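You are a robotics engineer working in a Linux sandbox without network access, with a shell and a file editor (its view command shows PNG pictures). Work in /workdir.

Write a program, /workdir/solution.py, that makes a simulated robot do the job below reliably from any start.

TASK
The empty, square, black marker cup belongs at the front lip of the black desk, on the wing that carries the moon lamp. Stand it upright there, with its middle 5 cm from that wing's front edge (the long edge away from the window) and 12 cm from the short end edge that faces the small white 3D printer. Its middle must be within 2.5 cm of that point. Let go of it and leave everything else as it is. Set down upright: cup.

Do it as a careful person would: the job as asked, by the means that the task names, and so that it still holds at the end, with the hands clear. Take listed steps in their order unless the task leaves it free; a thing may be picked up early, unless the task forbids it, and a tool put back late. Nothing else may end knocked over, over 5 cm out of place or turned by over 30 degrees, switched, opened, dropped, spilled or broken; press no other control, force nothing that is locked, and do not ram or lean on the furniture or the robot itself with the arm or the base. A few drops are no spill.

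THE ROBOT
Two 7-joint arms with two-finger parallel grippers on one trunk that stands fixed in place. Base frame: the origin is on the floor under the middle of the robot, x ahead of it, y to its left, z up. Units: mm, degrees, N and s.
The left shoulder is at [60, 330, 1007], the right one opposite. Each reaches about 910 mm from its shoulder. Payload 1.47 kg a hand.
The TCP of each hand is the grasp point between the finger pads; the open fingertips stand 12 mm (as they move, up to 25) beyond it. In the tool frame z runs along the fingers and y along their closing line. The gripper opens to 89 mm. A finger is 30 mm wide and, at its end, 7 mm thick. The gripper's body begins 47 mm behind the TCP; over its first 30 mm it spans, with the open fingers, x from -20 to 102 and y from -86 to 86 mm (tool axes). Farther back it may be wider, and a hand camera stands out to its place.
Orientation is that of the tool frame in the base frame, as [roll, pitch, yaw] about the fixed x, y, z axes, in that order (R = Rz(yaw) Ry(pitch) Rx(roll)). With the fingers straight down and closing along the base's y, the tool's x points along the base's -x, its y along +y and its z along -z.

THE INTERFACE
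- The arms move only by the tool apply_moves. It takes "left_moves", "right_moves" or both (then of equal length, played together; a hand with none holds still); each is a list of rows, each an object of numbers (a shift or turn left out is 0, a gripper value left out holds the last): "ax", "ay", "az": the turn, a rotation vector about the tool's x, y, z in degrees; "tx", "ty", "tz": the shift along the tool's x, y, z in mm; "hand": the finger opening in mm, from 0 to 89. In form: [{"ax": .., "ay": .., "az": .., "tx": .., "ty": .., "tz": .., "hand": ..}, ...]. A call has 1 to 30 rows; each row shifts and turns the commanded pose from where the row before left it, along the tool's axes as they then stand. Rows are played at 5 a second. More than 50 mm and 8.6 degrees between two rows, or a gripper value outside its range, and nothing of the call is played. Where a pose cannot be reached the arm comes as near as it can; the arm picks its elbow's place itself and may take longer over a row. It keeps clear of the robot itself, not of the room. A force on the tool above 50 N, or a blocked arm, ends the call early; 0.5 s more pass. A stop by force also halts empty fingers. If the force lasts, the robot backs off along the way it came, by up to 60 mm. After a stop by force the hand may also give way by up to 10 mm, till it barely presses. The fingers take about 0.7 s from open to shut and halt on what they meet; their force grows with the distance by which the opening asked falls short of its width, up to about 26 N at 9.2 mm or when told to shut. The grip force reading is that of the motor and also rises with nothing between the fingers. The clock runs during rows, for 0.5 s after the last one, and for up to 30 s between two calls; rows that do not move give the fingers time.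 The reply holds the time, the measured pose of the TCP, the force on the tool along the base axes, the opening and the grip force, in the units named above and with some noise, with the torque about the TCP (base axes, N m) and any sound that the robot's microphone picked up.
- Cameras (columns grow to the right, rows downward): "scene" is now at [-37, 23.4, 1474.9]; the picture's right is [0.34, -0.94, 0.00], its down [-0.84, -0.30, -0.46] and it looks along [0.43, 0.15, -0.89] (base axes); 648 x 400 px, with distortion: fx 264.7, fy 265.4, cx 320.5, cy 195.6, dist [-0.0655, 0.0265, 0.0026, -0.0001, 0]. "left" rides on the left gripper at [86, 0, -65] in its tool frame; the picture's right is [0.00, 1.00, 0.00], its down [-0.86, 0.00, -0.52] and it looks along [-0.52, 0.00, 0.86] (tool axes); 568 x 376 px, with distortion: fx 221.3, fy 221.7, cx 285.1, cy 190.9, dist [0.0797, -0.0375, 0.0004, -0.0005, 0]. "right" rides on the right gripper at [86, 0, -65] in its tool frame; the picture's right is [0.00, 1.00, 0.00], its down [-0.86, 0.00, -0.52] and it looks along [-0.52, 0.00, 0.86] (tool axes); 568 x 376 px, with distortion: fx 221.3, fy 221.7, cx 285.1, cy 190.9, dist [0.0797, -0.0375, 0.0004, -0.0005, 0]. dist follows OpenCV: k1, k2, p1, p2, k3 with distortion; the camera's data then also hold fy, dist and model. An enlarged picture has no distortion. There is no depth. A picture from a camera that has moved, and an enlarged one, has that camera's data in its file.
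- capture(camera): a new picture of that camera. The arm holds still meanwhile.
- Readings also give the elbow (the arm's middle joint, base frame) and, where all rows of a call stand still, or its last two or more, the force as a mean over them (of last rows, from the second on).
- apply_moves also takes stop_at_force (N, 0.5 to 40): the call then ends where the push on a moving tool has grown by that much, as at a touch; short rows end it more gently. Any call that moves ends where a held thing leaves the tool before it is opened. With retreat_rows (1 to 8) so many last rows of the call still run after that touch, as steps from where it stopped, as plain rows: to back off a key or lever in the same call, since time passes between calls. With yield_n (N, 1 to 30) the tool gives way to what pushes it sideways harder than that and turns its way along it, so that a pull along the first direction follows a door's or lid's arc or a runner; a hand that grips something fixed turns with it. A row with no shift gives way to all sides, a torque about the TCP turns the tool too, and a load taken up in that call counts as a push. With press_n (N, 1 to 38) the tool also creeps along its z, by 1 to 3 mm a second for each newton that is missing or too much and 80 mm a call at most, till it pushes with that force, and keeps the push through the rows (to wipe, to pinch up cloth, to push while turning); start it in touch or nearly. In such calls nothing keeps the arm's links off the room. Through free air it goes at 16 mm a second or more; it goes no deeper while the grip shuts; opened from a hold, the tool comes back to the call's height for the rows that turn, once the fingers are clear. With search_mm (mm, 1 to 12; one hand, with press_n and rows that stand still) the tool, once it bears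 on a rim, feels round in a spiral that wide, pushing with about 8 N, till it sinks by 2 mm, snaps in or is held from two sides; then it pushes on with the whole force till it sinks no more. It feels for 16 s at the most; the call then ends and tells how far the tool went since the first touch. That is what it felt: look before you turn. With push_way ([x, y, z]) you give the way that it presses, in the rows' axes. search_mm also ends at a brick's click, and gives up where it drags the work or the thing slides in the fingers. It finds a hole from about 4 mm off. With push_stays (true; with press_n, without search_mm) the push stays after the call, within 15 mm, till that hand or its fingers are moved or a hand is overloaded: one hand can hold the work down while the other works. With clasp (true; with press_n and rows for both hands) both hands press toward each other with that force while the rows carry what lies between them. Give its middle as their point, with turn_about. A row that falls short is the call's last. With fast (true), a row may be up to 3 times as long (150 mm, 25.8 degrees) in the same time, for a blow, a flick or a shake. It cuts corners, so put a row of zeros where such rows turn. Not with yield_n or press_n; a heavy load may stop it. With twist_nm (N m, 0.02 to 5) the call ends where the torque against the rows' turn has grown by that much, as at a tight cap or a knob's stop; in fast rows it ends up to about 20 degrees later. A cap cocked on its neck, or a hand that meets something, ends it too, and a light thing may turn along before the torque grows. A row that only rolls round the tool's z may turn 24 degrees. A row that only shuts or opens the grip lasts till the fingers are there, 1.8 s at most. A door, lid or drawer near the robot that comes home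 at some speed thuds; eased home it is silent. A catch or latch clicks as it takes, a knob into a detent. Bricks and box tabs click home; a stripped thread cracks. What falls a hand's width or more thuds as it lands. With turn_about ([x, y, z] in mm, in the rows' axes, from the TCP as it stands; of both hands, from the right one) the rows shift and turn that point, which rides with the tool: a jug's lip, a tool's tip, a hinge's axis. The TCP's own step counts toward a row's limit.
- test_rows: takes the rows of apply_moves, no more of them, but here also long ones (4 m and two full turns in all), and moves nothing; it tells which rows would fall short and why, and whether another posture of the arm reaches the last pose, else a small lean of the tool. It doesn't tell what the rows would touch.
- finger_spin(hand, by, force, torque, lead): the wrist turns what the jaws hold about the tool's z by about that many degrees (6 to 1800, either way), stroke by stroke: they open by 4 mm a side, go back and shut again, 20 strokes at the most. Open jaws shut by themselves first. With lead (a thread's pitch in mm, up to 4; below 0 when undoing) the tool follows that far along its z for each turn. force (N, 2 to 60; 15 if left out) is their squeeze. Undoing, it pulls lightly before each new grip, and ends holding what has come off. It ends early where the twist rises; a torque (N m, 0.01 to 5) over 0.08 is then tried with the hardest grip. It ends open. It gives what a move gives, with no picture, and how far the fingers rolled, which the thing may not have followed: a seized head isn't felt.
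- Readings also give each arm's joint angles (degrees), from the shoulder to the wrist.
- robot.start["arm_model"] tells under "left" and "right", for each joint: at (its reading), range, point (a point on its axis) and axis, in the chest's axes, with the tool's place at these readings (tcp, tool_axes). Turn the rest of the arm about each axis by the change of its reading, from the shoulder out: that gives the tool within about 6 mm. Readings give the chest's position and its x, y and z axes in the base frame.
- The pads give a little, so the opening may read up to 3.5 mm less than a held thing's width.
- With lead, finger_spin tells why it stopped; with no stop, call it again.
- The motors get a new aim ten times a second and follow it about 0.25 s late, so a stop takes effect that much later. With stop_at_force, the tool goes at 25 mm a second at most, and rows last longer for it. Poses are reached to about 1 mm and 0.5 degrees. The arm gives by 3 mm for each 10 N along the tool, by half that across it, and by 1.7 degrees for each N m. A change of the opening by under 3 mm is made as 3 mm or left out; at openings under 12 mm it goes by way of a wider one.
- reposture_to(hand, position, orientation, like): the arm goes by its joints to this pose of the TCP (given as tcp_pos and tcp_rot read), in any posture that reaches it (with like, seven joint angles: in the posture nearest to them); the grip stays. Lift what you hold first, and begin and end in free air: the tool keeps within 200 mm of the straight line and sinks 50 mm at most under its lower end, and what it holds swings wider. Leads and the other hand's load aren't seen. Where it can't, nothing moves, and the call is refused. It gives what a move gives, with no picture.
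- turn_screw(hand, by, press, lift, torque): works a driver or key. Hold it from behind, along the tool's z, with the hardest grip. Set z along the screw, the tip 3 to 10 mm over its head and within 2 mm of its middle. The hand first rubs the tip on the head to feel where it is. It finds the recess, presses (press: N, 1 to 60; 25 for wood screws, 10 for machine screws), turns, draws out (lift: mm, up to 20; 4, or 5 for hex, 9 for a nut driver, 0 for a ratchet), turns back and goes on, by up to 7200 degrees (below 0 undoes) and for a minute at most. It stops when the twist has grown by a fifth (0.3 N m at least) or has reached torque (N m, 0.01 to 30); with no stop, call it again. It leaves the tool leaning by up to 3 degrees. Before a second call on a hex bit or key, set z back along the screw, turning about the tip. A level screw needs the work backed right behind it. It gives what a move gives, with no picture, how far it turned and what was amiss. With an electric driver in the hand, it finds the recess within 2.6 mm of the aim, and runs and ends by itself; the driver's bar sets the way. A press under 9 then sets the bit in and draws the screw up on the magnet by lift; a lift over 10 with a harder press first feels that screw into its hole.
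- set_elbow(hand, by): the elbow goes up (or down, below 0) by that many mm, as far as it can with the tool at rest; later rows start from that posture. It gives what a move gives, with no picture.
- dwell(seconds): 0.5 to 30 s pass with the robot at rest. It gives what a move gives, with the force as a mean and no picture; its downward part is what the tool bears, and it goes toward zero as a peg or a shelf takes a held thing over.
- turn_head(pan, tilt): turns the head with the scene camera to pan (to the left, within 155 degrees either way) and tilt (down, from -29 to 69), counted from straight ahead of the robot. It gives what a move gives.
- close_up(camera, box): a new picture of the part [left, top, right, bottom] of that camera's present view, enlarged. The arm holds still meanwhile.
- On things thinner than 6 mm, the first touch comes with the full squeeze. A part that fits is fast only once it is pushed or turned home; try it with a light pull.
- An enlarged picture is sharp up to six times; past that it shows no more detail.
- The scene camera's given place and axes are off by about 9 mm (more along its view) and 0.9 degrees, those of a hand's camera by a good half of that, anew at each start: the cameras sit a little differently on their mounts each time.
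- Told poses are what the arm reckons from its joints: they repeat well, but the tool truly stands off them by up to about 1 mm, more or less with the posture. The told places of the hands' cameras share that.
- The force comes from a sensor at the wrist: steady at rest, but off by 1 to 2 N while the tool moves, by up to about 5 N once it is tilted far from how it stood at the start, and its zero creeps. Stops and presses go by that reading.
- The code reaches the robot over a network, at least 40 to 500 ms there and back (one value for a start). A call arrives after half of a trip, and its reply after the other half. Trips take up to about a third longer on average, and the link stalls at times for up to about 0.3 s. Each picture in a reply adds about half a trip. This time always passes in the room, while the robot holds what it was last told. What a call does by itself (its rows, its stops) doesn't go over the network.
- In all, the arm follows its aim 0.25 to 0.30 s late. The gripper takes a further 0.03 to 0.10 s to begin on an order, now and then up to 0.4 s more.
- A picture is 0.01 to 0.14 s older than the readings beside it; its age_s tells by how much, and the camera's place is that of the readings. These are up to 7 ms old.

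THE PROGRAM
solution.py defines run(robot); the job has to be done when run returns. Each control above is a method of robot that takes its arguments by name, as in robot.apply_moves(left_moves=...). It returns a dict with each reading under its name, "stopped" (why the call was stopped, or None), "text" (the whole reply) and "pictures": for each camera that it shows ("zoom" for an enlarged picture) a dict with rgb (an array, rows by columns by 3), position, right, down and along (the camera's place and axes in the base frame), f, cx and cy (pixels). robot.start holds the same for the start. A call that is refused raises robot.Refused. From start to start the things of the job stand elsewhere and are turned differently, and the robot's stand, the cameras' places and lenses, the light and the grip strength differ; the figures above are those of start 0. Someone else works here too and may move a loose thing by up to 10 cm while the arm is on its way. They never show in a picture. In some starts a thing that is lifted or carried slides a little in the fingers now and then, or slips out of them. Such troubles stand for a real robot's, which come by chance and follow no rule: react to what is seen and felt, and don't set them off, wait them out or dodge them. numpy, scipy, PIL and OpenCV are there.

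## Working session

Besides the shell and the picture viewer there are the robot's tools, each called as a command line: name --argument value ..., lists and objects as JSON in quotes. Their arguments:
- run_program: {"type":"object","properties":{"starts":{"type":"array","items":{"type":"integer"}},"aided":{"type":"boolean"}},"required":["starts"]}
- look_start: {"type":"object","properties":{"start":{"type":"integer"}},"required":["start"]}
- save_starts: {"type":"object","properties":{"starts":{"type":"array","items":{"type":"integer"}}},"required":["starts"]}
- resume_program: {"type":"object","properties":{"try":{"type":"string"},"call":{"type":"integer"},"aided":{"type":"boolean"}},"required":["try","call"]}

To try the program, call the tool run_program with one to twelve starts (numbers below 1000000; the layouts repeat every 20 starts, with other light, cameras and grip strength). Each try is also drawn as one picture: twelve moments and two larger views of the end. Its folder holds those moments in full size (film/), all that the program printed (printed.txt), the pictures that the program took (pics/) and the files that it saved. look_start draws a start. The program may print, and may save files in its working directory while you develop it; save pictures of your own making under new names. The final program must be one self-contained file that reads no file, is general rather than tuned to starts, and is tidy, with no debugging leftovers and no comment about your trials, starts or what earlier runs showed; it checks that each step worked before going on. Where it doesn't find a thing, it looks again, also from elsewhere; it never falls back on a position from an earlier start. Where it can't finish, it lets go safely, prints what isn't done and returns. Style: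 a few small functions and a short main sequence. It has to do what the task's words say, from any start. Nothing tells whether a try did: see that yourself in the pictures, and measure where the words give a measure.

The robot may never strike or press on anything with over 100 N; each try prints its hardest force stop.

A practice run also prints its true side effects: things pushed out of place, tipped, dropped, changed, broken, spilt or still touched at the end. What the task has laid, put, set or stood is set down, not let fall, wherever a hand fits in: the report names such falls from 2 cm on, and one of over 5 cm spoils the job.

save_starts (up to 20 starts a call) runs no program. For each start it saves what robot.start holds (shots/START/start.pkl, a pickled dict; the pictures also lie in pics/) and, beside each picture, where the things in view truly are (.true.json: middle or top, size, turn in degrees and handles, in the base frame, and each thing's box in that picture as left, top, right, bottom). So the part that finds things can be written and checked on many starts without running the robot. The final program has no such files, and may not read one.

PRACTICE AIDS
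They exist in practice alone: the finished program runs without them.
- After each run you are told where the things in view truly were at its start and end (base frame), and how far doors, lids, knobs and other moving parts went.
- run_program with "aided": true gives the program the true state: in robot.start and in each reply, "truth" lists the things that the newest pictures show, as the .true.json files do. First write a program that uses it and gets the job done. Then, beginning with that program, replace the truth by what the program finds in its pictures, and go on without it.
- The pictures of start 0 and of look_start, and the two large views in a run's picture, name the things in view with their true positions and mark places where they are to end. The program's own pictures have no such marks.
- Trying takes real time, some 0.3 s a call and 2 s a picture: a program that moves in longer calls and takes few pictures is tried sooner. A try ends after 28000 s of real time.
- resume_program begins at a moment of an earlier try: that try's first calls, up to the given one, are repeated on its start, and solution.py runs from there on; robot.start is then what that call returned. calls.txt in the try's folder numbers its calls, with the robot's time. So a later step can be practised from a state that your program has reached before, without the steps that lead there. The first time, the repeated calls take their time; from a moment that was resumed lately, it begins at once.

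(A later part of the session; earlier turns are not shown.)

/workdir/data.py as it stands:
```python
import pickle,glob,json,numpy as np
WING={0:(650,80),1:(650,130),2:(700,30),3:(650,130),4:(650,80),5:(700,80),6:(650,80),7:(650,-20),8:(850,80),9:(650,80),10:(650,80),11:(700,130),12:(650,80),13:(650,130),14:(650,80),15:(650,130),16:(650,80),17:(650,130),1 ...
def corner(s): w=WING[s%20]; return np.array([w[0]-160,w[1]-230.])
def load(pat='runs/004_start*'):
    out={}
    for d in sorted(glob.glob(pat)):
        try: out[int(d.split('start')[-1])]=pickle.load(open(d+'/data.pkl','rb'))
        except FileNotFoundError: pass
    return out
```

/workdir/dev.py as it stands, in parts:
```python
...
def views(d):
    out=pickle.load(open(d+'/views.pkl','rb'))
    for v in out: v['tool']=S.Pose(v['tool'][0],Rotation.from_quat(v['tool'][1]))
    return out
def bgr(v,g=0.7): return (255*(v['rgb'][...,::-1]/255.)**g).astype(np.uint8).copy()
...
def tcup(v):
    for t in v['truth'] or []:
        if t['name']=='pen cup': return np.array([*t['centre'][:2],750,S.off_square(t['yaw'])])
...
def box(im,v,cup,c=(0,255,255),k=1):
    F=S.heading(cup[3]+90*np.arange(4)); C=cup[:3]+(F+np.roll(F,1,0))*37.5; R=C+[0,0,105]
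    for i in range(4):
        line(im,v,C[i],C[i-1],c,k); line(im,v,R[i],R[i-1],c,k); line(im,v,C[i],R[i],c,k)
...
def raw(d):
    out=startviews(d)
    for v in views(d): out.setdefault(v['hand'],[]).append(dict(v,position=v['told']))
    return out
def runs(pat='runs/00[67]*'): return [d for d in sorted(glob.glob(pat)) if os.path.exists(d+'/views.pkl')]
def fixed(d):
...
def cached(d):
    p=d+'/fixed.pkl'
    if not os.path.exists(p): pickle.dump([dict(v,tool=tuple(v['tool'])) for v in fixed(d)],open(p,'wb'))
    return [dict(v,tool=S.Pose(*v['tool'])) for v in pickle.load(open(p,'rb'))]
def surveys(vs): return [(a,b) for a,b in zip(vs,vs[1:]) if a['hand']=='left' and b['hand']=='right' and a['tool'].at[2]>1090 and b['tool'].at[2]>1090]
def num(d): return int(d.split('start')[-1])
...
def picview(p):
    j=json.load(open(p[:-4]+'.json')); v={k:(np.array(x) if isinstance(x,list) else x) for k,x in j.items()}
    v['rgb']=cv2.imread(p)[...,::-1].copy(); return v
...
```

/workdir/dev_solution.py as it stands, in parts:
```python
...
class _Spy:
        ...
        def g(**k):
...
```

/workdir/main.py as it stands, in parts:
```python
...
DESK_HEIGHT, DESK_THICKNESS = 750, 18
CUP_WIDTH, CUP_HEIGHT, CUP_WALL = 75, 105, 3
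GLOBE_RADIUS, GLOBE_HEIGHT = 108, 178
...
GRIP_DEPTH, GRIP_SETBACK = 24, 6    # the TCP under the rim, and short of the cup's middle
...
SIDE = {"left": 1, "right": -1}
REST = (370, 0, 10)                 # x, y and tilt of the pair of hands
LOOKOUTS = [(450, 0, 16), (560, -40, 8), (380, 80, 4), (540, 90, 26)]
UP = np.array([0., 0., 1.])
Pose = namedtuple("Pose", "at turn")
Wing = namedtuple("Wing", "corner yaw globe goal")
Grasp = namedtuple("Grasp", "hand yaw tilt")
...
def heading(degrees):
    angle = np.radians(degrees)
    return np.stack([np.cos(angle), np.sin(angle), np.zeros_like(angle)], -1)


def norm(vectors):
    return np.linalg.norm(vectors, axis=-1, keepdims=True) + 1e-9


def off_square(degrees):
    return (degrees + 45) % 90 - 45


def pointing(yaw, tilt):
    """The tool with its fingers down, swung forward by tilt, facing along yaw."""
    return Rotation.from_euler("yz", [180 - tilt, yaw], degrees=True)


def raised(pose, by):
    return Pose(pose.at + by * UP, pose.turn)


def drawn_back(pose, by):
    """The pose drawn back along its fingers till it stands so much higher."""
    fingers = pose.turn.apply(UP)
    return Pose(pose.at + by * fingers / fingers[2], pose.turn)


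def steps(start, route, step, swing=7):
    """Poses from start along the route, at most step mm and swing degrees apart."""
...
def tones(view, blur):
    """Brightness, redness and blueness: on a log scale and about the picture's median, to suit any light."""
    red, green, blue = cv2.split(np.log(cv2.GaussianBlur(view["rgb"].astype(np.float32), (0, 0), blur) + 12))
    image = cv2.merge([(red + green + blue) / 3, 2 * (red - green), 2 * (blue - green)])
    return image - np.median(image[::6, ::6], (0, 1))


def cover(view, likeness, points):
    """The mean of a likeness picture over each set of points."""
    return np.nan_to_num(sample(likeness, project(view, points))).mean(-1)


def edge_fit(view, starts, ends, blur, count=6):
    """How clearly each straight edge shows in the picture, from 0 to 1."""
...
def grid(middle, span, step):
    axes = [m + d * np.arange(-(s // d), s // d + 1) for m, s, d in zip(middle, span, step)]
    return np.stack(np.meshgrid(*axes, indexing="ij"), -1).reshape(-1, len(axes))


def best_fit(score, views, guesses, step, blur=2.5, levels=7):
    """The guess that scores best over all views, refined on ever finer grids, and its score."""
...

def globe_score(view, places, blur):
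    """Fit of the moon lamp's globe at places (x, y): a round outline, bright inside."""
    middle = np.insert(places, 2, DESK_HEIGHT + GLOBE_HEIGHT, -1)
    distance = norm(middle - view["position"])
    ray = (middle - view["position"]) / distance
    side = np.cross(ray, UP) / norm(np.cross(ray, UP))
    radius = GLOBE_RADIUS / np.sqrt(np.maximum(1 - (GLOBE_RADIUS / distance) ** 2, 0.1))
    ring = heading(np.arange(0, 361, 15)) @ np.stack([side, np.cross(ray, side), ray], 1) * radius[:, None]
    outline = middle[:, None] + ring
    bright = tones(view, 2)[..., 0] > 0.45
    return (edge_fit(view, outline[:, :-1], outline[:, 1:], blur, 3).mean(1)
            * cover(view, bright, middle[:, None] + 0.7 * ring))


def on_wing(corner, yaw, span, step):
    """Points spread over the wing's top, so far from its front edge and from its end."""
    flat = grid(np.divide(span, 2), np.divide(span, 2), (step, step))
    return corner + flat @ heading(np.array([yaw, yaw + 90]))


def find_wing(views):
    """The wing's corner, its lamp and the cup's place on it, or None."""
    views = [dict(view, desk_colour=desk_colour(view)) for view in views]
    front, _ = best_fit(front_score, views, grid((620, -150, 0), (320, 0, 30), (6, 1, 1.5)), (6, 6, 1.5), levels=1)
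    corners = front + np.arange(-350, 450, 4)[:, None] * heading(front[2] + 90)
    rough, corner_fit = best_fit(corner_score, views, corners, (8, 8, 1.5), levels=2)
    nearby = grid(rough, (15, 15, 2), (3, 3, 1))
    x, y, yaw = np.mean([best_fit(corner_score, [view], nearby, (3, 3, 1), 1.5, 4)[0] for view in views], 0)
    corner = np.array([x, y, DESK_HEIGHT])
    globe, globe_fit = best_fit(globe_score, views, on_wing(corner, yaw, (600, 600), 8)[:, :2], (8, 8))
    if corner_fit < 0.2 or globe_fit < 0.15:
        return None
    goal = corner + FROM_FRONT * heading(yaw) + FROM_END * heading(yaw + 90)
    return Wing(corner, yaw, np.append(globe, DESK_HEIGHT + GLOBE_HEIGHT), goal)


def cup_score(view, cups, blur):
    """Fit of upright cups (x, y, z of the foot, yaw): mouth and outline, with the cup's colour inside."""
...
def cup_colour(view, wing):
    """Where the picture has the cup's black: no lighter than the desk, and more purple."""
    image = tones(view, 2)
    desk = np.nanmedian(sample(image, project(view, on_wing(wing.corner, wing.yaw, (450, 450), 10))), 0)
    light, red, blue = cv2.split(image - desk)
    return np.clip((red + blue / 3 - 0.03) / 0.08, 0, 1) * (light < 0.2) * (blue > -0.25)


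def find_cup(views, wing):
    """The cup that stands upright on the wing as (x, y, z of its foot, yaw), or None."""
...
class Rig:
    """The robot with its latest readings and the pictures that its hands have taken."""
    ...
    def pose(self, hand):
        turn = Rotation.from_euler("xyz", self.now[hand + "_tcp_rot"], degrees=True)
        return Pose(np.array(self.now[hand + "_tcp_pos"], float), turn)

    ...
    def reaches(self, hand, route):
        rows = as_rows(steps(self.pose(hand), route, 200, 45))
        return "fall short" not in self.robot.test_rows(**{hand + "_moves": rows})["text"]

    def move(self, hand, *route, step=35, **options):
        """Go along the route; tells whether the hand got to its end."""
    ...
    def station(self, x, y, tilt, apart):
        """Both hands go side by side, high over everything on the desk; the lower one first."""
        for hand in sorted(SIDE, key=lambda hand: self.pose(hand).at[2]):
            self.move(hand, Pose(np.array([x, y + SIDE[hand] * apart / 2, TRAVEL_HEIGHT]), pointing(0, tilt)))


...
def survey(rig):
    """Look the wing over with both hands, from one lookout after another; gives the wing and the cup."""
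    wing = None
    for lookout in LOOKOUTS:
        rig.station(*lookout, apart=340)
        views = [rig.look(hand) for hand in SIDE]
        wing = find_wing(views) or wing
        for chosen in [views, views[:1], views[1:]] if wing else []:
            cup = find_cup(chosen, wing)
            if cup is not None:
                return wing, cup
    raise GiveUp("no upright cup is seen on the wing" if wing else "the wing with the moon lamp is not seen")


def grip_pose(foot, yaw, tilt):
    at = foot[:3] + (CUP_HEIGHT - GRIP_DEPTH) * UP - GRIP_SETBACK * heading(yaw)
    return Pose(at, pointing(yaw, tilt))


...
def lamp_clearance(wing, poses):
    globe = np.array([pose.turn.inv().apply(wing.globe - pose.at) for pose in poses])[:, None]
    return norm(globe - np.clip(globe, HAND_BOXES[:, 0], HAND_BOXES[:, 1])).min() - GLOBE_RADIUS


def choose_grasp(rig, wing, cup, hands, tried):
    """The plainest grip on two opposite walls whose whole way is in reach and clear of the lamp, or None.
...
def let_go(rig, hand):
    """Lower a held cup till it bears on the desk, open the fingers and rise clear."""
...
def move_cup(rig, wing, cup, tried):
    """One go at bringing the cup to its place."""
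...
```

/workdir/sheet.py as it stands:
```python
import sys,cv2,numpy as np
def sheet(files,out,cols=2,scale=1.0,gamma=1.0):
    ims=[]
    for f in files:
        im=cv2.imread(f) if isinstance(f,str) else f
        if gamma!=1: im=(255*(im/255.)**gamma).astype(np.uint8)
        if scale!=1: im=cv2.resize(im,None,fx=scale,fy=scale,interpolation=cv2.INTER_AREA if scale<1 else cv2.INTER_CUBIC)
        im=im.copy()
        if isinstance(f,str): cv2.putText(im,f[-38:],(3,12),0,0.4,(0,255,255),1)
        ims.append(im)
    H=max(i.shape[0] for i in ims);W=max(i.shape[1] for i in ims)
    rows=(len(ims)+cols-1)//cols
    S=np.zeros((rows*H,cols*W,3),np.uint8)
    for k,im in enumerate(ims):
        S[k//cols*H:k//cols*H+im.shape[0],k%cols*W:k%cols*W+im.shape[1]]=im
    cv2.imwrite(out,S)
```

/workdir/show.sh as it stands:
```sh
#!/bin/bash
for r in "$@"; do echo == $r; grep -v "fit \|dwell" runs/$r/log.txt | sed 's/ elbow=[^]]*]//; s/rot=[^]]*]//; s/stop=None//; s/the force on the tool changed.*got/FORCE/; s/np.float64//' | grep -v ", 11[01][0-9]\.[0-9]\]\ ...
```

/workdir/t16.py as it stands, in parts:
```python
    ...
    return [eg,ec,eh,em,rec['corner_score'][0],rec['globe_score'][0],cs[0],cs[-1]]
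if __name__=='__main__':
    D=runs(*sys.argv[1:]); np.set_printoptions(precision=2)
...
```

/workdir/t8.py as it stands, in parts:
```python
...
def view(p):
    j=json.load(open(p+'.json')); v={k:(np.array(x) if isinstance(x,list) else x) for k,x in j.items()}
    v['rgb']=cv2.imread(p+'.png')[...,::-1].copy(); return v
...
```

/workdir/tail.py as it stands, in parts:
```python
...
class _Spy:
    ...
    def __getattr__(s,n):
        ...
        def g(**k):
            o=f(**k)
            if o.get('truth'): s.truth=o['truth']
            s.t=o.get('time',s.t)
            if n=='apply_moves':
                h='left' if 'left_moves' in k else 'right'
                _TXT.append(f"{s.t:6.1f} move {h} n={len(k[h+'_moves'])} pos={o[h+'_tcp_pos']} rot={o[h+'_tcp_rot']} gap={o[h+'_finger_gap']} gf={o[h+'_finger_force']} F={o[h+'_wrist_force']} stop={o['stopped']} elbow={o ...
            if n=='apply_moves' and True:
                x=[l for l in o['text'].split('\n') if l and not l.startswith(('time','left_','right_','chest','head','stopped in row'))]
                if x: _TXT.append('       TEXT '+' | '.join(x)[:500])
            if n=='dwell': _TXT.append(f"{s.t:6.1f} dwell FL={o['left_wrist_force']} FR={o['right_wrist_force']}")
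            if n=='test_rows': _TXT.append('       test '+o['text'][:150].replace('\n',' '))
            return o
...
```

View /workdir/pics/t.png

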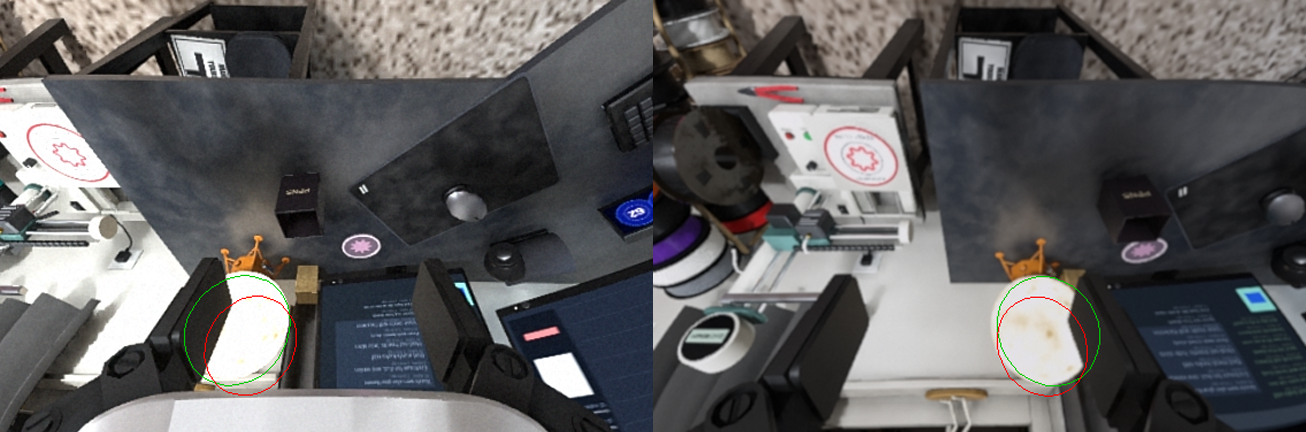

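```bash
cd /workdir && cat > t17.py <<'E'
from dev import *
from main import *
from multiprocessing import Pool
L={0:(745,-35),2:(872,-85),3:(866,15),4:(846,-35),5:(850,-35),6:(807,-35),7:(935,-26),8:(1035,-35),9:(817,-35),10:(821,-35),11:(858,15),13:(843,15),14:(814,-35),15:(863,15),16:(796,-35),18:(872,-35),19:(822,-85),1:(900,15)}
def mk(arc,outside,whole,th=0.45):
    def score(view, places, blur):
        middle = np.insert(places, 2, DESK_HEIGHT + GLOBE_HEIGHT, -1)
        distance = norm(middle - view["position"])
        ray = (middle - view["position"]) / distance
        side = np.cross(ray, UP) / norm(np.cross(ray, UP))
        radius = GLOBE_RADIUS / np.sqrt(np.maximum(1 - (GLOBE_RADIUS / distance) ** 2, 0.1))
        ring = heading(np.arange(90-arc/2, 90+arc/2+1, 15)) @ np.stack([side, np.cross(ray, side), ray], 1) * radius[:, None]
        outline = middle[:, None] + ring
        bright = tones(view, 2)[..., 0] > th
        e=edge_fit(view, outline[:, :-1], outline[:, 1:], blur, 3)
        if whole==2: return e.mean(1)*cover(view, bright, middle[:, None] + 0.7 * ring)
        e=e*cover(view,bright,middle[:,None,None]+ring[:,1:,None]*[[0.5],[0.85]])
        if outside: e=e*(1-cover(view,bright,middle[:,None,None]+ring[:,1:,None]*[[1.2]]))
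        return e.mean(1)
    return score
V={'cur':mk(360,0,2),'half whole':mk(210,0,2),'seg360':mk(360,0,0),'seg210':mk(210,0,0),'seg210 out':mk(210,1,0),'seg150 out':mk(150,1,0)}
def job(a):
    d,f=a; s=num(d); vs=[picview(x) for x in f] if f else surveys(cached(d))[0]; T=np.array(L[s%20]); out=[]
    G=on_wing(np.append(corner(s),750),0,(600,600),8)[:,:2]
    for k,sc in V.items():
        p,fit=best_fit(sc,vs,G,(8,8),levels=4); n=best_fit(sc,vs,G[np.linalg.norm(G-T,axis=1)>60],(8,8),levels=1)[1]; f1=best_fit(sc,vs,G[np.linalg.norm(G-T,axis=1)<30],(8,8),levels=1)[1]
        out.append([np.linalg.norm(p-T),fit,f1/n])
    return out
if __name__=='__main__':
    J=[(d,None) for d in runs('runs/00[67]*') if num(d)%20 in L]
    for d in glob.glob('runs/010*')+glob.glob('runs/005*'):
        f=[x for x in sorted(glob.glob(d+'/pics/*.png')) if '000_' not in x]; J+=[(d,f[i:i+2]) for i in ((0,2,4) if '010' in d else (0,))]
    with Pool(2) as p: A=np.array(p.map(job,J))
    np.set_printoptions(precision=2)
    for i,k in enumerate(V): print(f'{k:12s} err',np.sort(A[:,i,0])[-3:],'fit',np.sort(A[:,i,1])[:2],'ratio',np.sort(A[:,i,2])[:3])
E
time OMP_NUM_THREADS=1 python3 t17.py
```

```text
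cur          err [ 20.15 131.28 132.5 ] fit [0.14 0.18] ratio [0.95 0.95 1.03]
half whole   err [ 22.1  146.76 147.94] fit [0.31 0.33] ratio [0.92 0.93 1.01]
seg360       err [16.79 19.12 20.93] fit [0.23 0.26] ratio [1.15 1.15 1.17]
seg210       err [14.75 17.48 20.85] fit [0.36 0.4 ] ratio [1.2  1.2  1.21]
seg210 out   err [15.51 18.13 20.39] fit [0.27 0.28] ratio [1.18 1.41 1.42]
seg150 out   err [18.87 19.24 23.34] fit [0.36 0.38] ratio [1.64 1.68 1.74]
real	0m54.265s
user	1m25.528s
sys	0m8.687s
```

```bash
cd /workdir && python3 - <<'E'
s=open('main.py').read()
a=s.index('def globe_score'); b=s.index('def on_wing')
s=s[:a]+'''def globe_score(view, places, blur):
    """Fit of the moon lamp's globe at places (x, y): its lower outline, bright against the desk."""
    middle = np.insert(places, 2, DESK_HEIGHT + GLOBE_HEIGHT, -1)
    distance = norm(middle - view["position"])
    ray = (middle - view["position"]) / distance
    side = np.cross(ray, UP) / norm(np.cross(ray, UP))
    radius = GLOBE_RADIUS / np.sqrt(np.maximum(1 - (GLOBE_RADIUS / distance) ** 2, 0.1))
    arc = heading(np.arange(0, 181, 15)) @ np.stack([side, np.cross(ray, side), ray], 1) * radius[:, None]
    outline = middle[:, None] + arc
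    bright = tones(view, 2)[..., 0] > 0.45
    inside = cover(view, bright, middle[:, None, None] + arc[:, 1:, None] * [[0.5], [0.85]])
    outside = cover(view, bright, middle[:, None, None] + arc[:, 1:, None] * 1.2)
    return (edge_fit(view, outline[:, :-1], outline[:, 1:], blur, 3) * inside * (1 - outside)).mean(1)


'''+s[b:]
s=s.replace("wing = find_wing(views) or wing","wing = wing or find_wing(views)")
s=s.replace("(540, 90, 26)]","(480, 120, 12)]")
open('main.py','w').write(s)
E
python3 - <<'E'
from dev import *
bf=S.best_fit
def spy(score,*a,**k):
    r=bf(score,*a,**k); print('  ',score.__name__[:6],r[0],round(float(r[1]),2),end=''); return r
S.best_fit=spy
for s in (40,41,47):
    f=[x for x in sorted(glob.glob(f'runs/010_start{s}/pics/*.png')) if '000_' not in x]
    S.find_wing([picview(x) for x in f[6:8]]); print()
E
OMP_NUM_THREADS=1 python3 t12.py 'runs/00[678]*' | head -5
```

```text
   front_ [ 590.  -150.    -7.5] 0.15   corner [608.   -2.8  -9.4] 0.13   corner [619.7  -7.7  -8. ] 0.14   corner [611.2  10.3  -7.8] 0.1   globe_ [744.6 -34.7] 0.47
   front_ [ 614.  -150.     1.5] 0.12   corner [ 607.5 -100.     0.5] 0.2   corner [ 605.8 -102.1   -0.3] 0.18   corner [599.9 -99.8   0.4] 0.18   globe_ [891.4  12. ] 0.36
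   front_ [ 902.  -150.   -16.5] 0.13   corner [1004.3  162.3  -13.6] 0.15   corner [1018.7  139.8   -9.9] 0.23   corner [995.9 152.4  -7.8] 0.07   globe_ [1146.6  714.4] 0.08
54 ex ey fit neg front frontneg globe t
[-5.01 -6.27  0.28  0.21  0.31  0.18  0.31  0.92]
[2.98 4.28 0.48 0.32 0.49 0.32 0.56 1.08]
[-1.35 -1.39  0.38  0.26  0.38  0.23  0.48  1.01]
runs/006_start46 1 [-0.19  1.76  0.29  0.23  0.36  0.21  0.48  1.07] [-40.  42.  -6.] [-44.   0.  -6.]
```

```bash
cd /workdir && python3 - <<'E'
s=open('main.py').read()
s=s.replace('''    front, _ = best_fit(front_score, views, grid((620, -150, 0), (320, 0, 30), (6, 1, 1.5)), (6, 6, 1.5), levels=1)
''','''    fronts = grid((620, -150, 0), (320, 0, 30), (6, 1, 1.5))
    front, front_fit = best_fit(front_score, views, fronts, (6, 6, 1.5), levels=1)
''')
s=s.replace("if corner_fit < 0.2 or globe_fit < 0.15:","if min(front_fit, corner_fit, globe_fit) < 0.21:")
open('main.py','w').write(s)
E
cp main.py solution.py; sed -n '1,42p' solution.py; echo ...; sed -n '/^class Rig/,$p' solution.py; awk 'length>120' solution.py; wc -l solution.py
```

```text
"""Stand the black marker cup at the front lip of the desk wing with the moon lamp.

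Things are found by fitting their outlines to the hand cameras' pictures.
Places are in the base frame, in mm; angles are in degrees.
"""
from collections import namedtuple
from itertools import product

import cv2
import numpy as np
from scipy.spatial.transform import Rotation

FROM_FRONT, FROM_END = 50, 120      # the cup's place, from the wing's two edges
NEAR_ENOUGH = 12
GOES = 8
DESK_HEIGHT, DESK_THICKNESS = 750, 18
CUP_WIDTH, CUP_HEIGHT, CUP_WALL = 75, 105, 3
GLOBE_RADIUS, GLOBE_HEIGHT = 108, 178

OPEN = 89
FINGER_EDGES = np.array([[(-15, 0, -25), (-15, 0, 12)], [(-15, 0, 12), (15, 0, 12)], [(15, 0, 12), (15, 7, 12)],
                         [(15, 7, 12), (15, 7, -8)], [(15, 0, 12), (15, 0, -20)]])
FINGER_SPOTS = np.array([(-12, 0, -20), (-12, 0, -10), (-12, 0, 0), (-12, 0, 9), (0, 0, 9), (12, 1, 9), (15, 4, 0)])
HAND_BOXES = np.array([[(-15, -55, -47), (15, 55, 25)], [(-45, -88, -300), (110, 88, -47)]])
GRIP_DEPTH, GRIP_SETBACK = 24, 6    # the TCP under the rim, and short of the cup's middle
HIGH, LOW, LIFT = 110, 55, 18       # heights over the grip: two to look from, one to carry at
SPARE_REACH = 25
TOUCH = 4                           # N
TRAVEL_HEIGHT = 1110
SIDE = {"left": 1, "right": -1}
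REST = (370, 0, 10)                 # x, y and tilt of the pair of hands
LOOKOUTS = [(450, 0, 16), (560, -40, 8), (380, 80, 4), (480, 120, 12)]
UP = np.array([0., 0., 1.])

Pose = namedtuple("Pose", "at turn")
Wing = namedtuple("Wing", "corner yaw globe goal")
Grasp = namedtuple("Grasp", "hand yaw tilt")


class GiveUp(Exception):
    """The job cannot be finished; the text tells why."""

...
class Rig:
    """The robot with its latest readings and the pictures that its hands have taken."""

    def __init__(self, robot):
        self.robot, self.now = robot, robot.start
        self.views = {hand: [] for hand in SIDE}
        for hand in SIDE:
            if hand in robot.start["pictures"]:
                self.keep(hand, robot.start["pictures"][hand])

    def pose(self, hand):
        turn = Rotation.from_euler("xyz", self.now[hand + "_tcp_rot"], degrees=True)
        return Pose(np.array(self.now[hand + "_tcp_pos"], float), turn)

    def gap(self, hand):
        return self.now[hand + "_finger_gap"]

    def holds_cup(self, hand):
        return abs(self.gap(hand) - CUP_WIDTH) < 4 and self.now[hand + "_finger_force"] > 8

    def keep(self, hand, picture):
        self.views[hand].append(dict(picture, tool=self.pose(hand), gap=self.gap(hand)))

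    def look(self, hand):
        """A new picture from the open hand, with its camera's place put right."""
        self.now = self.robot.dwell(seconds=0.5)
        self.keep(hand, self.robot.capture(camera=hand)["pictures"][hand])
        view = self.views[hand][-1]
        error = view["tool"].turn.apply(mount_error(self.views[hand][-6:]))
        return dict(view, position=view["position"] + error)

    def reaches(self, hand, route):
        rows = as_rows(steps(self.pose(hand), route, 200, 45))
        return "fall short" not in self.robot.test_rows(**{hand + "_moves": rows})["text"]

    def move(self, hand, *route, step=35, **options):
        """Go along the route; tells whether the hand got to its end."""
        rows = as_rows(steps(self.pose(hand), route, step))
        for first in range(0, len(rows), 30):
            self.now = self.robot.apply_moves(**{hand + "_moves": rows[first:first + 30]}, **options)
            if self.now["stopped"]:
                return False
        return np.linalg.norm(self.pose(hand).at - route[-1].at) < 6

    def grip(self, hand, opening):
        self.now = self.robot.apply_moves(**{hand + "_moves": [{"hand": opening}, {}, {}]})

    def station(self, x, y, tilt, apart):
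        """Both hands go side by side, high over everything on the desk; the lower one first."""
        for hand in sorted(SIDE, key=lambda hand: self.pose(hand).at[2]):
            self.move(hand, Pose(np.array([x, y + SIDE[hand] * apart / 2, TRAVEL_HEIGHT]), pointing(0, tilt)))


# ---------------------------------------------------------------- the steps of the job

def survey(rig):
    """Look the wing over with both hands, from one lookout after another; gives the wing and the cup."""
    wing = None
    for lookout in LOOKOUTS:
        rig.station(*lookout, apart=340)
        views = [rig.look(hand) for hand in SIDE]
        wing = wing or find_wing(views)
        for chosen in [views, views[:1], views[1:]] if wing else []:
            cup = find_cup(chosen, wing)
            if cup is not None:
                return wing, cup
    raise GiveUp("no upright cup is seen on the wing" if wing else "the wing with the moon lamp is not seen")


def grip_pose(foot, yaw, tilt):
    at = foot[:3] + (CUP_HEIGHT - GRIP_DEPTH) * UP - GRIP_SETBACK * heading(yaw)
    return Pose(at, pointing(yaw, tilt))


def carry_route(wing, cup, grasp):
    """Just over the desk: forward, away from the lamp, then along the front edge and square to it."""
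    foot, back = cup[:3], heading(wing.yaw)
    bend = foot - back * max(0, (foot - wing.goal) @ back - 25)
    end = np.append(wing.goal[:2], foot[2])
    return [raised(grip_pose(place, yaw, grasp.tilt), LIFT)
            for place, yaw in ((foot, grasp.yaw), (bend, grasp.yaw), (end, wing.yaw))]


def lamp_clearance(wing, poses):
    globe = np.array([pose.turn.inv().apply(wing.globe - pose.at) for pose in poses])[:, None]
    return norm(globe - np.clip(globe, HAND_BOXES[:, 0], HAND_BOXES[:, 1])).min() - GLOBE_RADIUS


def choose_grasp(rig, wing, cup, hands, tried):
    """The plainest grip on two opposite walls whose whole way is in reach and clear of the lamp, or None.

    A hand and tilt that have been tried in vain count as less plain.
    """
    options = []
    for hand, quarter, tilt in product(hands, (-90, 0, 90), (20, 30, 38, 45)):
        grasp = Grasp(hand, off_square(cup[3]) + quarter, tilt)
        grip, carry = grip_pose(cup, grasp.yaw, tilt), carry_route(wing, cup, grasp)
        beyond = Pose(grip.at + SPARE_REACH * heading(grasp.yaw), grip.turn)
        route = [drawn_back(grip, HIGH), grip, *carry, raised(carry[-1], -2 * LIFT), drawn_back(carry[-1], HIGH)]
        room = lamp_clearance(wing, steps(rig.pose(hand), route, 20))
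        if abs(grasp.yaw) < 75 and room > 3:
            effort = tilt + 0.3 * abs(grasp.yaw - 20 * SIDE[hand]) + 2 * max(0, 25 - room)
            options.append((effort + 12 * tried.count((hand, tilt)), grasp, [*route, grip, beyond]))
    options.sort(key=lambda option: option[0])
    return next((grasp for _, grasp, route in options if rig.reaches(grasp.hand, route)), None)


def line_up(rig, wing, cup, grasp, tried):
    """Close in over the cup, following it, till a last look from just above shows it where it is aimed at."""
    hand, height = grasp.hand, HIGH
    for _ in range(8):
        if not rig.move(hand, drawn_back(grip_pose(cup, grasp.yaw, grasp.tilt), height)):
            return None
        seen = find_cup([rig.look(hand)], wing)
        if seen is None:
            return None
        shift, twist = np.linalg.norm(seen[:2] - cup[:2]), off_square(seen[3] - grasp.yaw)
        cup, grasp = seen, grasp._replace(yaw=grasp.yaw + twist)
        if height == LOW and shift < 3 and abs(twist) < 3:
            return cup, grasp
        if shift > 15 or abs(twist) > 10:
            rig.move(hand, drawn_back(rig.pose(hand), HIGH - height))
            height, grasp = HIGH, choose_grasp(rig, wing, cup, [hand], tried)
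            if grasp is None:
                return None
        else:
            height = LOW
    return None


def pick_and_carry(rig, wing, cup, grasp):
    """Grip the cup and bring it over its place; stops short where it is missed or lost."""
    hand = grasp.hand
    if not rig.move(hand, grip_pose(cup, grasp.yaw, grasp.tilt), step=10, stop_at_force=TOUCH):
        return
    rig.grip(hand, 0)
    for pose in carry_route(wing, cup, grasp):
        if not (rig.holds_cup(hand) and rig.move(hand, pose, step=12, stop_at_force=TOUCH)):
            return


def let_go(rig, hand):
    """Lower a held cup till it bears on the desk, open the fingers and rise clear."""
    if rig.holds_cup(hand):
        rig.move(hand, raised(rig.pose(hand), -2 * LIFT), step=4, stop_at_force=TOUCH)
    if rig.gap(hand) < OPEN - 3:
        rig.grip(hand, OPEN)
    rise = min(HIGH, TRAVEL_HEIGHT - rig.pose(hand).at[2])
    if rise > 10:
        rig.move(hand, drawn_back(rig.pose(hand), rise), step=20)


def move_cup(rig, wing, cup, tried):
    """One go at bringing the cup to its place."""
    rig.station(*REST, apart=640)
    grasp = choose_grasp(rig, wing, cup, SIDE, tried)
    if grasp is None:
        raise GiveUp("no grip on the cup is in reach and clear of the lamp")
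    aim = line_up(rig, wing, cup, grasp, tried)
    tried.append((grasp.hand, grasp.tilt))
    if aim:
        pick_and_carry(rig, wing, *aim)
    let_go(rig, grasp.hand)


def run(robot):
    rig, tried = Rig(robot), []
    try:
        for hand in SIDE:
            let_go(rig, hand)
        while True:
            wing, cup = survey(rig)
            miss = np.linalg.norm(cup[:2] - wing.goal[:2])
            if miss < NEAR_ENOUGH:
                print(f"Done: the cup stands upright, {miss:.0f} mm from its place.")
                return
            if len(tried) == GOES:
                raise GiveUp(f"the cup still stands {miss:.0f} mm from its place")
            move_cup(rig, wing, cup, tried)
    except (GiveUp, robot.Refused) as reason:
        for hand in SIDE:
            let_go(rig, hand)
        print(f"Not done: {reason}.")
470 solution.py
```

```bash
cd /workdir && cat main.py > solution.py && cat >> solution.py <<'E'

def run(robot):
    global SPARE_REACH
    rig = Rig(robot)
    for hand in SIDE: let_go(rig, hand)
    rig.station(*LOOKOUTS[0], apart=340); rig.station(*REST, apart=640)
    c=np.array([690,-150,750.]); wing=Wing(c,0.,np.array([1025,-35,928.]),c+[50,120,0])
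    for SPARE_REACH in (25,0):
      for x,ys in ((803,(-50,49,149)),(835,(-45,49,143)),(865,(-30,49,128)),(885,(0,49,105)),(903,(49,))):
        gs=[choose_grasp(rig,wing,np.array([x,y,750,6.]),SIDE,[]) for y in ys]
        print(SPARE_REACH,x,[(y,g and (g.hand,round(g.yaw),g.tilt)) for y,g in zip(ys,gs)])
E
```

```text
(no output)
```

run_program --starts '[48]' --aided true

```text
start 48: the program ran to its end; ended at 18 s after 127 calls; force stops 0; side effects: none; picture: runs/011_start48/film.png
truly, at the start (base frame, mm): pen cup middle [803.0, 49.0, 802.0], turned 96.0 degrees; desk right wing top [850.0, 80.0, 750.0], turned 0.0 degrees
truly, at the end (base frame, mm): pen cup middle [803.0, 49.0, 802.0], turned 96.0 degrees; desk right wing top [850.0, 80.0, 750.0], turned 0.0 degrees
25 803 [(-50, ('right', 6, 30)), (49, ('left', 6, 30)), (149, ('left', 6, 20))]
25 835 [(-45, ('right', 6, 38)), (49, ('left', 6, 38)), (143, ('left', 6, 30))]
25 865 [(-30, None), (49, None), (128, ('left', 6, 38))]
25 885 [(0, None), (49, None), (105, None)]
25 903 [(49, None)]
0 803 [(-50, ('right', 6, 20)), (49, ('left', 6, 20)), (149, ('left', 6, 20))]
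0 835 [(-45, ('right', 6, 30)), (49, ('left', 6, 30)), (143, ('left', 6, 20))]
0 865 [(-30, ('right', 6, 38)), (49, ('left', 6, 38)), (128, ('left', 6, 30))]
0 885 [(0, None), (49, None), (105, ('left', 6, 38))]
0 903 [(49, None)]
```

```bash
cd /workdir && python3 - <<'E'
s=open('main.py').read()
s=s.replace('''GRIP_DEPTH, GRIP_SETBACK = 24, 6    # the TCP under the rim, and short of the cup's middle
HIGH, LOW, LIFT = 110, 55, 18       # heights over the grip: two to look from, one to carry at
SPARE_REACH = 25
''','''GRIP_DEPTH = 24                     # of the TCP under the rim
GRIPS = [(20, 6), (30, 6), (38, 6), (38, 24), (45, 24), (52, 24)]   # tilt, and the TCP short of the cup's middle
HIGH, LOW, LIFT = 110, 55, 18       # heights over the grip: two to look from, one to carry at
SPARE_REACH = 25
''')
s=s.replace('"hand yaw tilt"','"hand yaw tilt setback"')
a=s.index('def grip_pose'); b=s.index('def lamp_clearance')
s=s[:a]+'''def grip_pose(foot, grasp):
    at = foot[:3] + (CUP_HEIGHT - GRIP_DEPTH) * UP - grasp.setback * heading(grasp.yaw)
    return Pose(at, pointing(grasp.yaw, grasp.tilt))


def hover_pose(cup, grasp, height):
    """Where to look into the cup from; tilting lowers the camera by 2 mm a degree, which is made up for."""
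    return drawn_back(grip_pose(cup, grasp), height + 2 * (grasp.tilt - 20))


def carry_route(wing, cup, grasp):
    """Just over the desk: forward, away from the lamp, then along the front edge and square to it."""
    foot, back = cup[:3], heading(wing.yaw)
    bend = foot - back * max(0, (foot - wing.goal) @ back - 25)
    poses = grip_pose(foot, grasp), grip_pose(bend, grasp), grip_pose(wing.goal, grasp._replace(yaw=wing.yaw))
    return [raised(pose, LIFT) for pose in poses]


'''+s[b:]
a=s.index('    options = []'); b=s.index('def line_up')
s=s[:a]+'''    options = []
    for hand, quarter, (tilt, setback), spare in product(hands, (-90, 0, 90), GRIPS, (SPARE_REACH, 0)):
        grasp = Grasp(hand, off_square(cup[3]) + quarter, tilt, setback)
        grip, carry = grip_pose(cup, grasp), carry_route(wing, cup, grasp)
        route = [hover_pose(cup, grasp, HIGH), grip, *carry, raised(carry[-1], -2 * LIFT)]
        room = lamp_clearance(wing, steps(rig.pose(hand), route, 20))
        if abs(grasp.yaw) < 75 and room > 3:
            effort = tilt + setback - spare + 0.3 * abs(grasp.yaw - 20 * SIDE[hand]) + 2 * max(0, 25 - room)
            beyond = grip_pose(cup, grasp._replace(setback=setback - spare))
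            options.append((effort + 12 * tried.count((hand, tilt)), grasp, [*route, beyond]))
    options.sort(key=lambda option: option[0])
    return next((grasp for _, grasp, route in options if rig.reaches(grasp.hand, route)), None)


'''+s[b:]
s=s.replace("rig.move(hand, drawn_back(grip_pose(cup, grasp.yaw, grasp.tilt), height))","rig.move(hand, hover_pose(cup, grasp, height))")
s=s.replace("grip_pose(cup, grasp.yaw, grasp.tilt), step=10","grip_pose(cup, grasp), step=10")
open('main.py','w').write(s)
E
grep -n "grip_pose(" main.py; cat main.py > solution.py && cat >> solution.py <<'E'

def run(robot):
    import time
    rig = Rig(robot)
    for hand in SIDE: let_go(rig, hand)
    rig.station(*LOOKOUTS[0], apart=340); rig.station(*REST, apart=640)
    c=np.array([690,-150,750.]); wing=Wing(c,0.,np.array([1025,-35,928.]),c+[50,120,0])
    for x,ys in ((803,(-50,49,149)),(835,(-45,49,143)),(865,(-30,49,128)),(885,(0,49,105)),(903,(49,))):
        t=time.process_time(); gs=[choose_grasp(rig,wing,np.array([x,y,750,6.]),SIDE,[]) for y in ys]
        print(x,[(y,g and (g.hand,g.tilt,g.setback)) for y,g in zip(ys,gs)],round(time.process_time()-t,1))
E
```

```text
358:def grip_pose(foot, grasp):
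365:    return drawn_back(grip_pose(cup, grasp), height + 2 * (grasp.tilt - 20))
372:    poses = grip_pose(foot, grasp), grip_pose(bend, grasp), grip_pose(wing.goal, grasp._replace(yaw=wing.yaw))
389:        grip, carry = grip_pose(cup, grasp), carry_route(wing, cup, grasp)
394:            beyond = grip_pose(cup, grasp._replace(setback=setback - spare))
426:    if not rig.move(hand, grip_pose(cup, grasp), step=10, stop_at_force=TOUCH):
```

run_program --starts '[48]' --aided true

```text
start 48: the program ran to its end; ended at 16 s after 120 calls; force stops 0; side effects: none; picture: runs/012_start48/film.png
truly, at the start (base frame, mm): pen cup middle [803.0, 49.0, 802.0], turned 96.0 degrees; desk right wing top [850.0, 80.0, 750.0], turned 0.0 degrees
truly, at the end (base frame, mm): pen cup middle [803.0, 49.0, 802.0], turned 96.0 degrees; desk right wing top [850.0, 80.0, 750.0], turned 0.0 degrees
803 [(-50, ('right', 30, 6)), (49, ('left', 30, 6)), (149, ('left', 20, 6))] 0.3
835 [(-45, ('right', 38, 6)), (49, ('left', 38, 6)), (143, ('left', 30, 6))] 0.3
865 [(-30, ('right', 38, 6)), (49, ('left', 38, 6)), (128, ('left', 38, 6))] 0.4
885 [(0, ('right', 45, 24)), (49, ('left', 52, 24)), (105, ('left', 38, 6))] 0.4
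903 [(49, ('left', 52, 24))] 0.1
```

```bash
cd /workdir && cat main.py > solution.py && cat >> solution.py <<'E'

def run(robot):
    global GRIPS
    rig = Rig(robot)
    for hand in SIDE: let_go(rig, hand)
    for g,off in (((52,24),(40,60)),((45,24),(60,110)),((38,24),(20,50)),((38,6),(0,0))):
        GRIPS=[g]; wing,cup=survey(rig)
        try: move_cup(rig,wing._replace(goal=wing.goal+[*off,0]),cup,[])
        except GiveUp as e: print(g,e)
    wing,cup=survey(rig)
E
cat tail.py >> solution.py; sed -i 's/if x: _TXT.append/x=[l for l in x if "joints allow" not in l]\n                if x: _TXT.append/' tail.py solution.py; python3 -c "import solution"
```

```text
(no output)
```

run_program --starts '[108,62]' --aided true

```text
start 108: the program ran to its end; ended at 198 s after 100 calls; force stops 0; side effects: none; picture: runs/013_start108/film.png
truly, at the start (base frame, mm): pen cup middle [803.0, 49.0, 802.0], turned 96.0 degrees; desk right wing top [850.0, 80.0, 750.0], turned 0.0 degrees
truly, at the end (base frame, mm): pen cup middle [740.0, -30.0, 802.0], turned 90.0 degrees; desk right wing top [850.0, 80.0, 750.0], turned 0.0 degrees
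truly, parts that move: moon lamp power button slides from 0 (shut) to 2 (open) mm: -0 at the start, -0 to -0 on the way, -0 at the end; small printer bed slides from -10 (shut) to 120 (open) mm: -0 at the start, -0 to -0 on the way, -0 at the end; small printer print head slides from -135 (shut) to 5 (open) mm: 0 at the start, 0 to 0 on the way, 0 at the end

start 62: the program ran to its end; ended at 238 s after 142 calls; force stops 0; side effects: none; picture: runs/013_start62/film.png
truly, at the start (base frame, mm): pen cup middle [655.0, -51.0, 802.0], turned -23.0 degrees; desk right wing top [700.0, 30.0, 750.0], turned 0.0 degrees
truly, at the end (base frame, mm): pen cup middle [594.0, -4.0, 802.0], turned -25.0 degrees; desk right wing top [700.0, 30.0, 750.0], turned 0.0 degrees
truly, parts that move: moon lamp power button slides from 0 (shut) to 2 (open) mm: -0 at the start, -0 to -0 on the way, -0 at the end
```

```bash
cd /workdir && for r in 013_start108 013_start62; do echo == $r; grep "grasp\|cup\|stop=[^N]\|TEXT" runs/$r/log.txt | sed 's/ elbow=[^]]*]//; s/rot=[^]]*]//; s/the force on the tool changed.*got/FORCE/; s/np.float64//; s/gap=.*stop=//' | awk '/fit cup_score/{f=$NF; next} {print $0, (/ cup /? f:"")}' | cut -c1-190; done
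```

```text
== 013_start108
       cup [803.6  50.2 750.    3.9] truth [([803.0, 49.0, 802.0], 96.0, 0)] 0.61
       grasp Grasp(hand='left', yaw=(3.9080042687499983), tilt=52, setback=24) 
       cup [806.9  48.1 750.    5.8] truth [([803.0, 49.0, 802.0], 96.0, 0)] 0.70
       cup [805.9  48.6 750.    7.3] truth [([803.0, 49.0, 802.0], 96.0, 0)] 0.69
  41.0 move left n=10 pos=[757.3, 27.4, 830.7]  stopped in row 8 (left hand): FORCE  
       cup [778.1  26.8 750.   -1.3] truth [([778.0, 27.0, 802.0], 89.0, 0)] 0.66
       grasp Grasp(hand='right', yaw=(-1.3202623809374998), tilt=45, setback=24) 
       cup [779.7  29.4 750.   -0.6] truth [([778.0, 27.0, 802.0], 89.0, 0)] 0.69
       cup [780.7  29.2 750.   -0.7] truth [([778.0, 27.0, 802.0], 89.0, 0)] 0.71
  89.1 move right n=10 pos=[777.8, 78.4, 831.2]  stopped in row 8 (right hand): FORCE  
       cup [803.4  78.1 750.    0.1] truth [([799.0, 77.0, 802.0], 90.0, 0)] 0.62
       grasp Grasp(hand='left', yaw=(0.13726238093749998), tilt=38, setback=24) 
       cup [799.6  76.2 750.   -0.9] truth [([799.0, 77.0, 802.0], 90.0, 0)] 0.71
       cup [800.9  76.6 750.   -0.1] truth [([799.0, 77.0, 802.0], 90.0, 0)] 0.73
 138.4 move left n=10 pos=[736.6, 20.7, 831.3]  stopped in row 8 (left hand): FORCE  
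       cup [762.5  20.7 750.   -1.6] truth [([760.0, 20.0, 802.0], 90.0, 0)] 0.66
       grasp Grasp(hand='right', yaw=(-1.5936488749999995), tilt=38, setback=6) 
       cup [760.7  22.8 750.   -0.3] truth [([760.0, 20.0, 802.0], 90.0, 0)] 0.68
       cup [761.3  22.6 750.   -0.1] truth [([760.0, 20.0, 802.0], 90.0, 0)] 0.68
 185.7 move right n=10 pos=[733.5, -28.3, 833.0]  stopped in row 7 (right hand): FORCE  
       cup [740.7 -29.9 750.   -0.1] truth [([740.0, -30.0, 802.0], 90.0, 0)] 0.68
== 013_start62
       cup [652.8 -52.2 750.  -21.5] truth [([655.0, -51.0, 802.0], -23.0, 0)] 0.61
       grasp Grasp(hand='right', yaw=(-21.4715647253125), tilt=52, setback=24) 
       cup [657.3 -55.7 750.  -25.1] truth [([655.0, -51.0, 802.0], -23.0, 0)] 0.71
       cup [659.4 -55.3 750.  -23.9] truth [([655.0, -51.0, 802.0], -23.0, 0)] 0.68
  34.2 move right n=20 pos=[603.4, -29.0, 861.5]  stopped in row 16 (right hand): FORCE  
       cup [592.9  -5.8 750.  -25.5] truth [([594.0, -4.0, 802.0], -25.0, 0)] 0.59
       grasp Grasp(hand='right', yaw=(-25.51099039375), tilt=45, setback=24) 
       cup [595.8  -6.9 750.  -24.9] truth [([594.0, -4.0, 802.0], -25.0, 0)] 0.65
       cup [651.3 -24.5 750.   18.1] truth [([594.0, -4.0, 802.0], -25.0, 0)] 0.47
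       grasp Grasp(hand='right', yaw=(18.126518255937498), tilt=45, setback=24) 
       cup [595.4  -5.2 750.  -25.3] truth [([594.0, -4.0, 802.0], -25.0, 0)] 0.67
       grasp Grasp(hand='right', yaw=(-25.2660887440625), tilt=45, setback=24) 
       cup [595.9  -7.1 750.  -25.7] truth [([594.0, -4.0, 802.0], -25.0, 0)] 0.64
       cup [651.7 -24.8 750.   17.8] truth [([594.0, -4.0, 802.0], -25.0, 0)] 0.49
       grasp Grasp(hand='right', yaw=(17.840183119687502), tilt=45, setback=24) 
       cup [595.7  -4.9 750.  -25.5] truth [([594.0, -4.0, 802.0], -25.0, 0)] 0.66
       grasp Grasp(hand='right', yaw=(-25.521004594375), tilt=45, setback=24) 
       cup [596.1  -6.7 750.  -25.5] truth [([594.0, -4.0, 802.0], -25.0, 0)] 0.66
       cup [654.1 -25.6 750.   17. ] truth [([594.0, -4.0, 802.0], -25.0, 0)] 0.49
       grasp Grasp(hand='right', yaw=(16.952570056249996), tilt=45, setback=24) 
       cup [592.9  -5.3 750.  -26.6] truth [([594.0, -4.0, 802.0], -25.0, 0)] 0.58
       grasp Grasp(hand='right', yaw=(-26.586351125), tilt=38, setback=24) 
       cup [595.9  -7.1 750.  -26.1] truth [([594.0, -4.0, 802.0], -25.0, 0)] 0.69
       cup [651.8 -32.6 750.  -15. ] truth [([594.0, -4.0, 802.0], -25.0, 0)] 0.50
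       grasp Grasp(hand='right', yaw=(-15.037533625000002), tilt=38, setback=24) 
       cup [594.6  -4.3 750.  -23. ] truth [([594.0, -4.0, 802.0], -25.0, 0)] 0.65
       grasp Grasp(hand='right', yaw=(-23.003), tilt=38, setback=24) 
       cup [595.9  -7.3 750.  -26.4] truth [([594.0, -4.0, 802.0], -25.0, 0)] 0.68
       cup [657.8 -12.1 750.  -17. ] truth [([594.0, -4.0, 802.0], -25.0, 0)] 0.60
       grasp Grasp(hand='right', yaw=(-17.0307876190625), tilt=38, setback=24) 
       cup [594.3  -4.3 750.  -24.7] truth [([594.0, -4.0, 802.0], -25.0, 0)] 0.69
       grasp Grasp(hand='right', yaw=(-24.74810960625), tilt=38, setback=24) 
       cup [596.7  -7.2 750.  -26.3] truth [([594.0, -4.0, 802.0], -25.0, 0)] 0.69
       cup [656.9 -12.3 750.  -17.5] truth [([594.0, -4.0, 802.0], -25.0, 0)] 0.61
       grasp Grasp(hand='right', yaw=(-17.513747655625), tilt=38, setback=24) 
       cup [593.4  -5.2 750.  -24.7] truth [([594.0, -4.0, 802.0], -25.0, 0)] 0.55
       grasp Grasp(hand='right', yaw=(-24.6627376190625), tilt=38, setback=6) 
       cup [593.8  -5.8 750.  -26.6] truth [([594.0, -4.0, 802.0], -25.0, 0)] 0.67
       cup [648.5 -32.  750.  -14.1] truth [([594.0, -4.0, 802.0], -25.0, 0)] 0.49
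       grasp Grasp(hand='right', yaw=(-14.067357356250003), tilt=38, setback=6) 
       cup [595.7  -4.2 750.  -22.6] truth [([594.0, -4.0, 802.0], -25.0, 0)] 0.60
       grasp Grasp(hand='right', yaw=(-22.6494006946875), tilt=38, setback=6) 
       cup [594.9  -5.2 750.  -25.6] truth [([594.0, -4.0, 802.0], -25.0, 0)] 0.70
       cup None truth [([594.0, -4.0, 802.0], -25.0, 0)] 0.43
       cup [592.9  -5.9 750.  -25. ] truth [([594.0, -4.0, 802.0], -25.0, 0)] 0.60
```

```bash
cd /workdir && python3 - <<'E'
from dev import *
V=views('runs/013_start62'); w=S.Wing(np.append(corner(62),750),0.,None,None)
print([(i,int(v['tool'].at[2])) for i,v in enumerate(V)])
ims=[]
for i in (7,17):
    v=V[i]; T=tcup(v); im=bgr(v); box(im,v,T); c=S.find_cup([v],w)
    if c is not None: box(im,v,c,(0,0,255))
    cc=S.cup_colour(v,w); ims+=[im,cv2.cvtColor((cc*255).astype(np.uint8),cv2.COLOR_GRAY2BGR)]
    v2=dict(v,cup_colour=cc); print(S.best_fit(S.cup_score,[v2],T[None],(4,4,4,4),1.5,6),c,[S.cup_score(v2,T[None],b) for b in (5,3,1)])
sheet(ims,'pics/t.png',2)
E
```

```text
[(0, 1109), (1, 1110), (2, 1003), (3, 950), (4, 1109), (5, 1110), (6, 990), (7, 935), (8, 991), (9, 991), (10, 935), (11, 991), (12, 990), (13, 936), (14, 1109), (15, 1110), (16, 976), (17, 922), (18, 977), (19, 977), (20, 921), (21, 977), (22, 977), (23, 922), (24, 1110), (25, 1109), (26, 978), (27, 921), (28, 977), (29, 977), (30, 921), (31, 1110), (32, 1110)]
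(array([599.9,  -8.4, 748.2, -25.8]), np.float64(0.7012126218716048)) [657.9 -28.5 750.   41.3] [array([0.6]), array([0.6]), array([0.6])]
(array([597. ,  -6.1, 748.8, -26.4]), np.float64(0.6491919209300768)) [652.2 -32.8 750.  -15. ] [array([0.5]), array([0.6]), array([0.6])]
```

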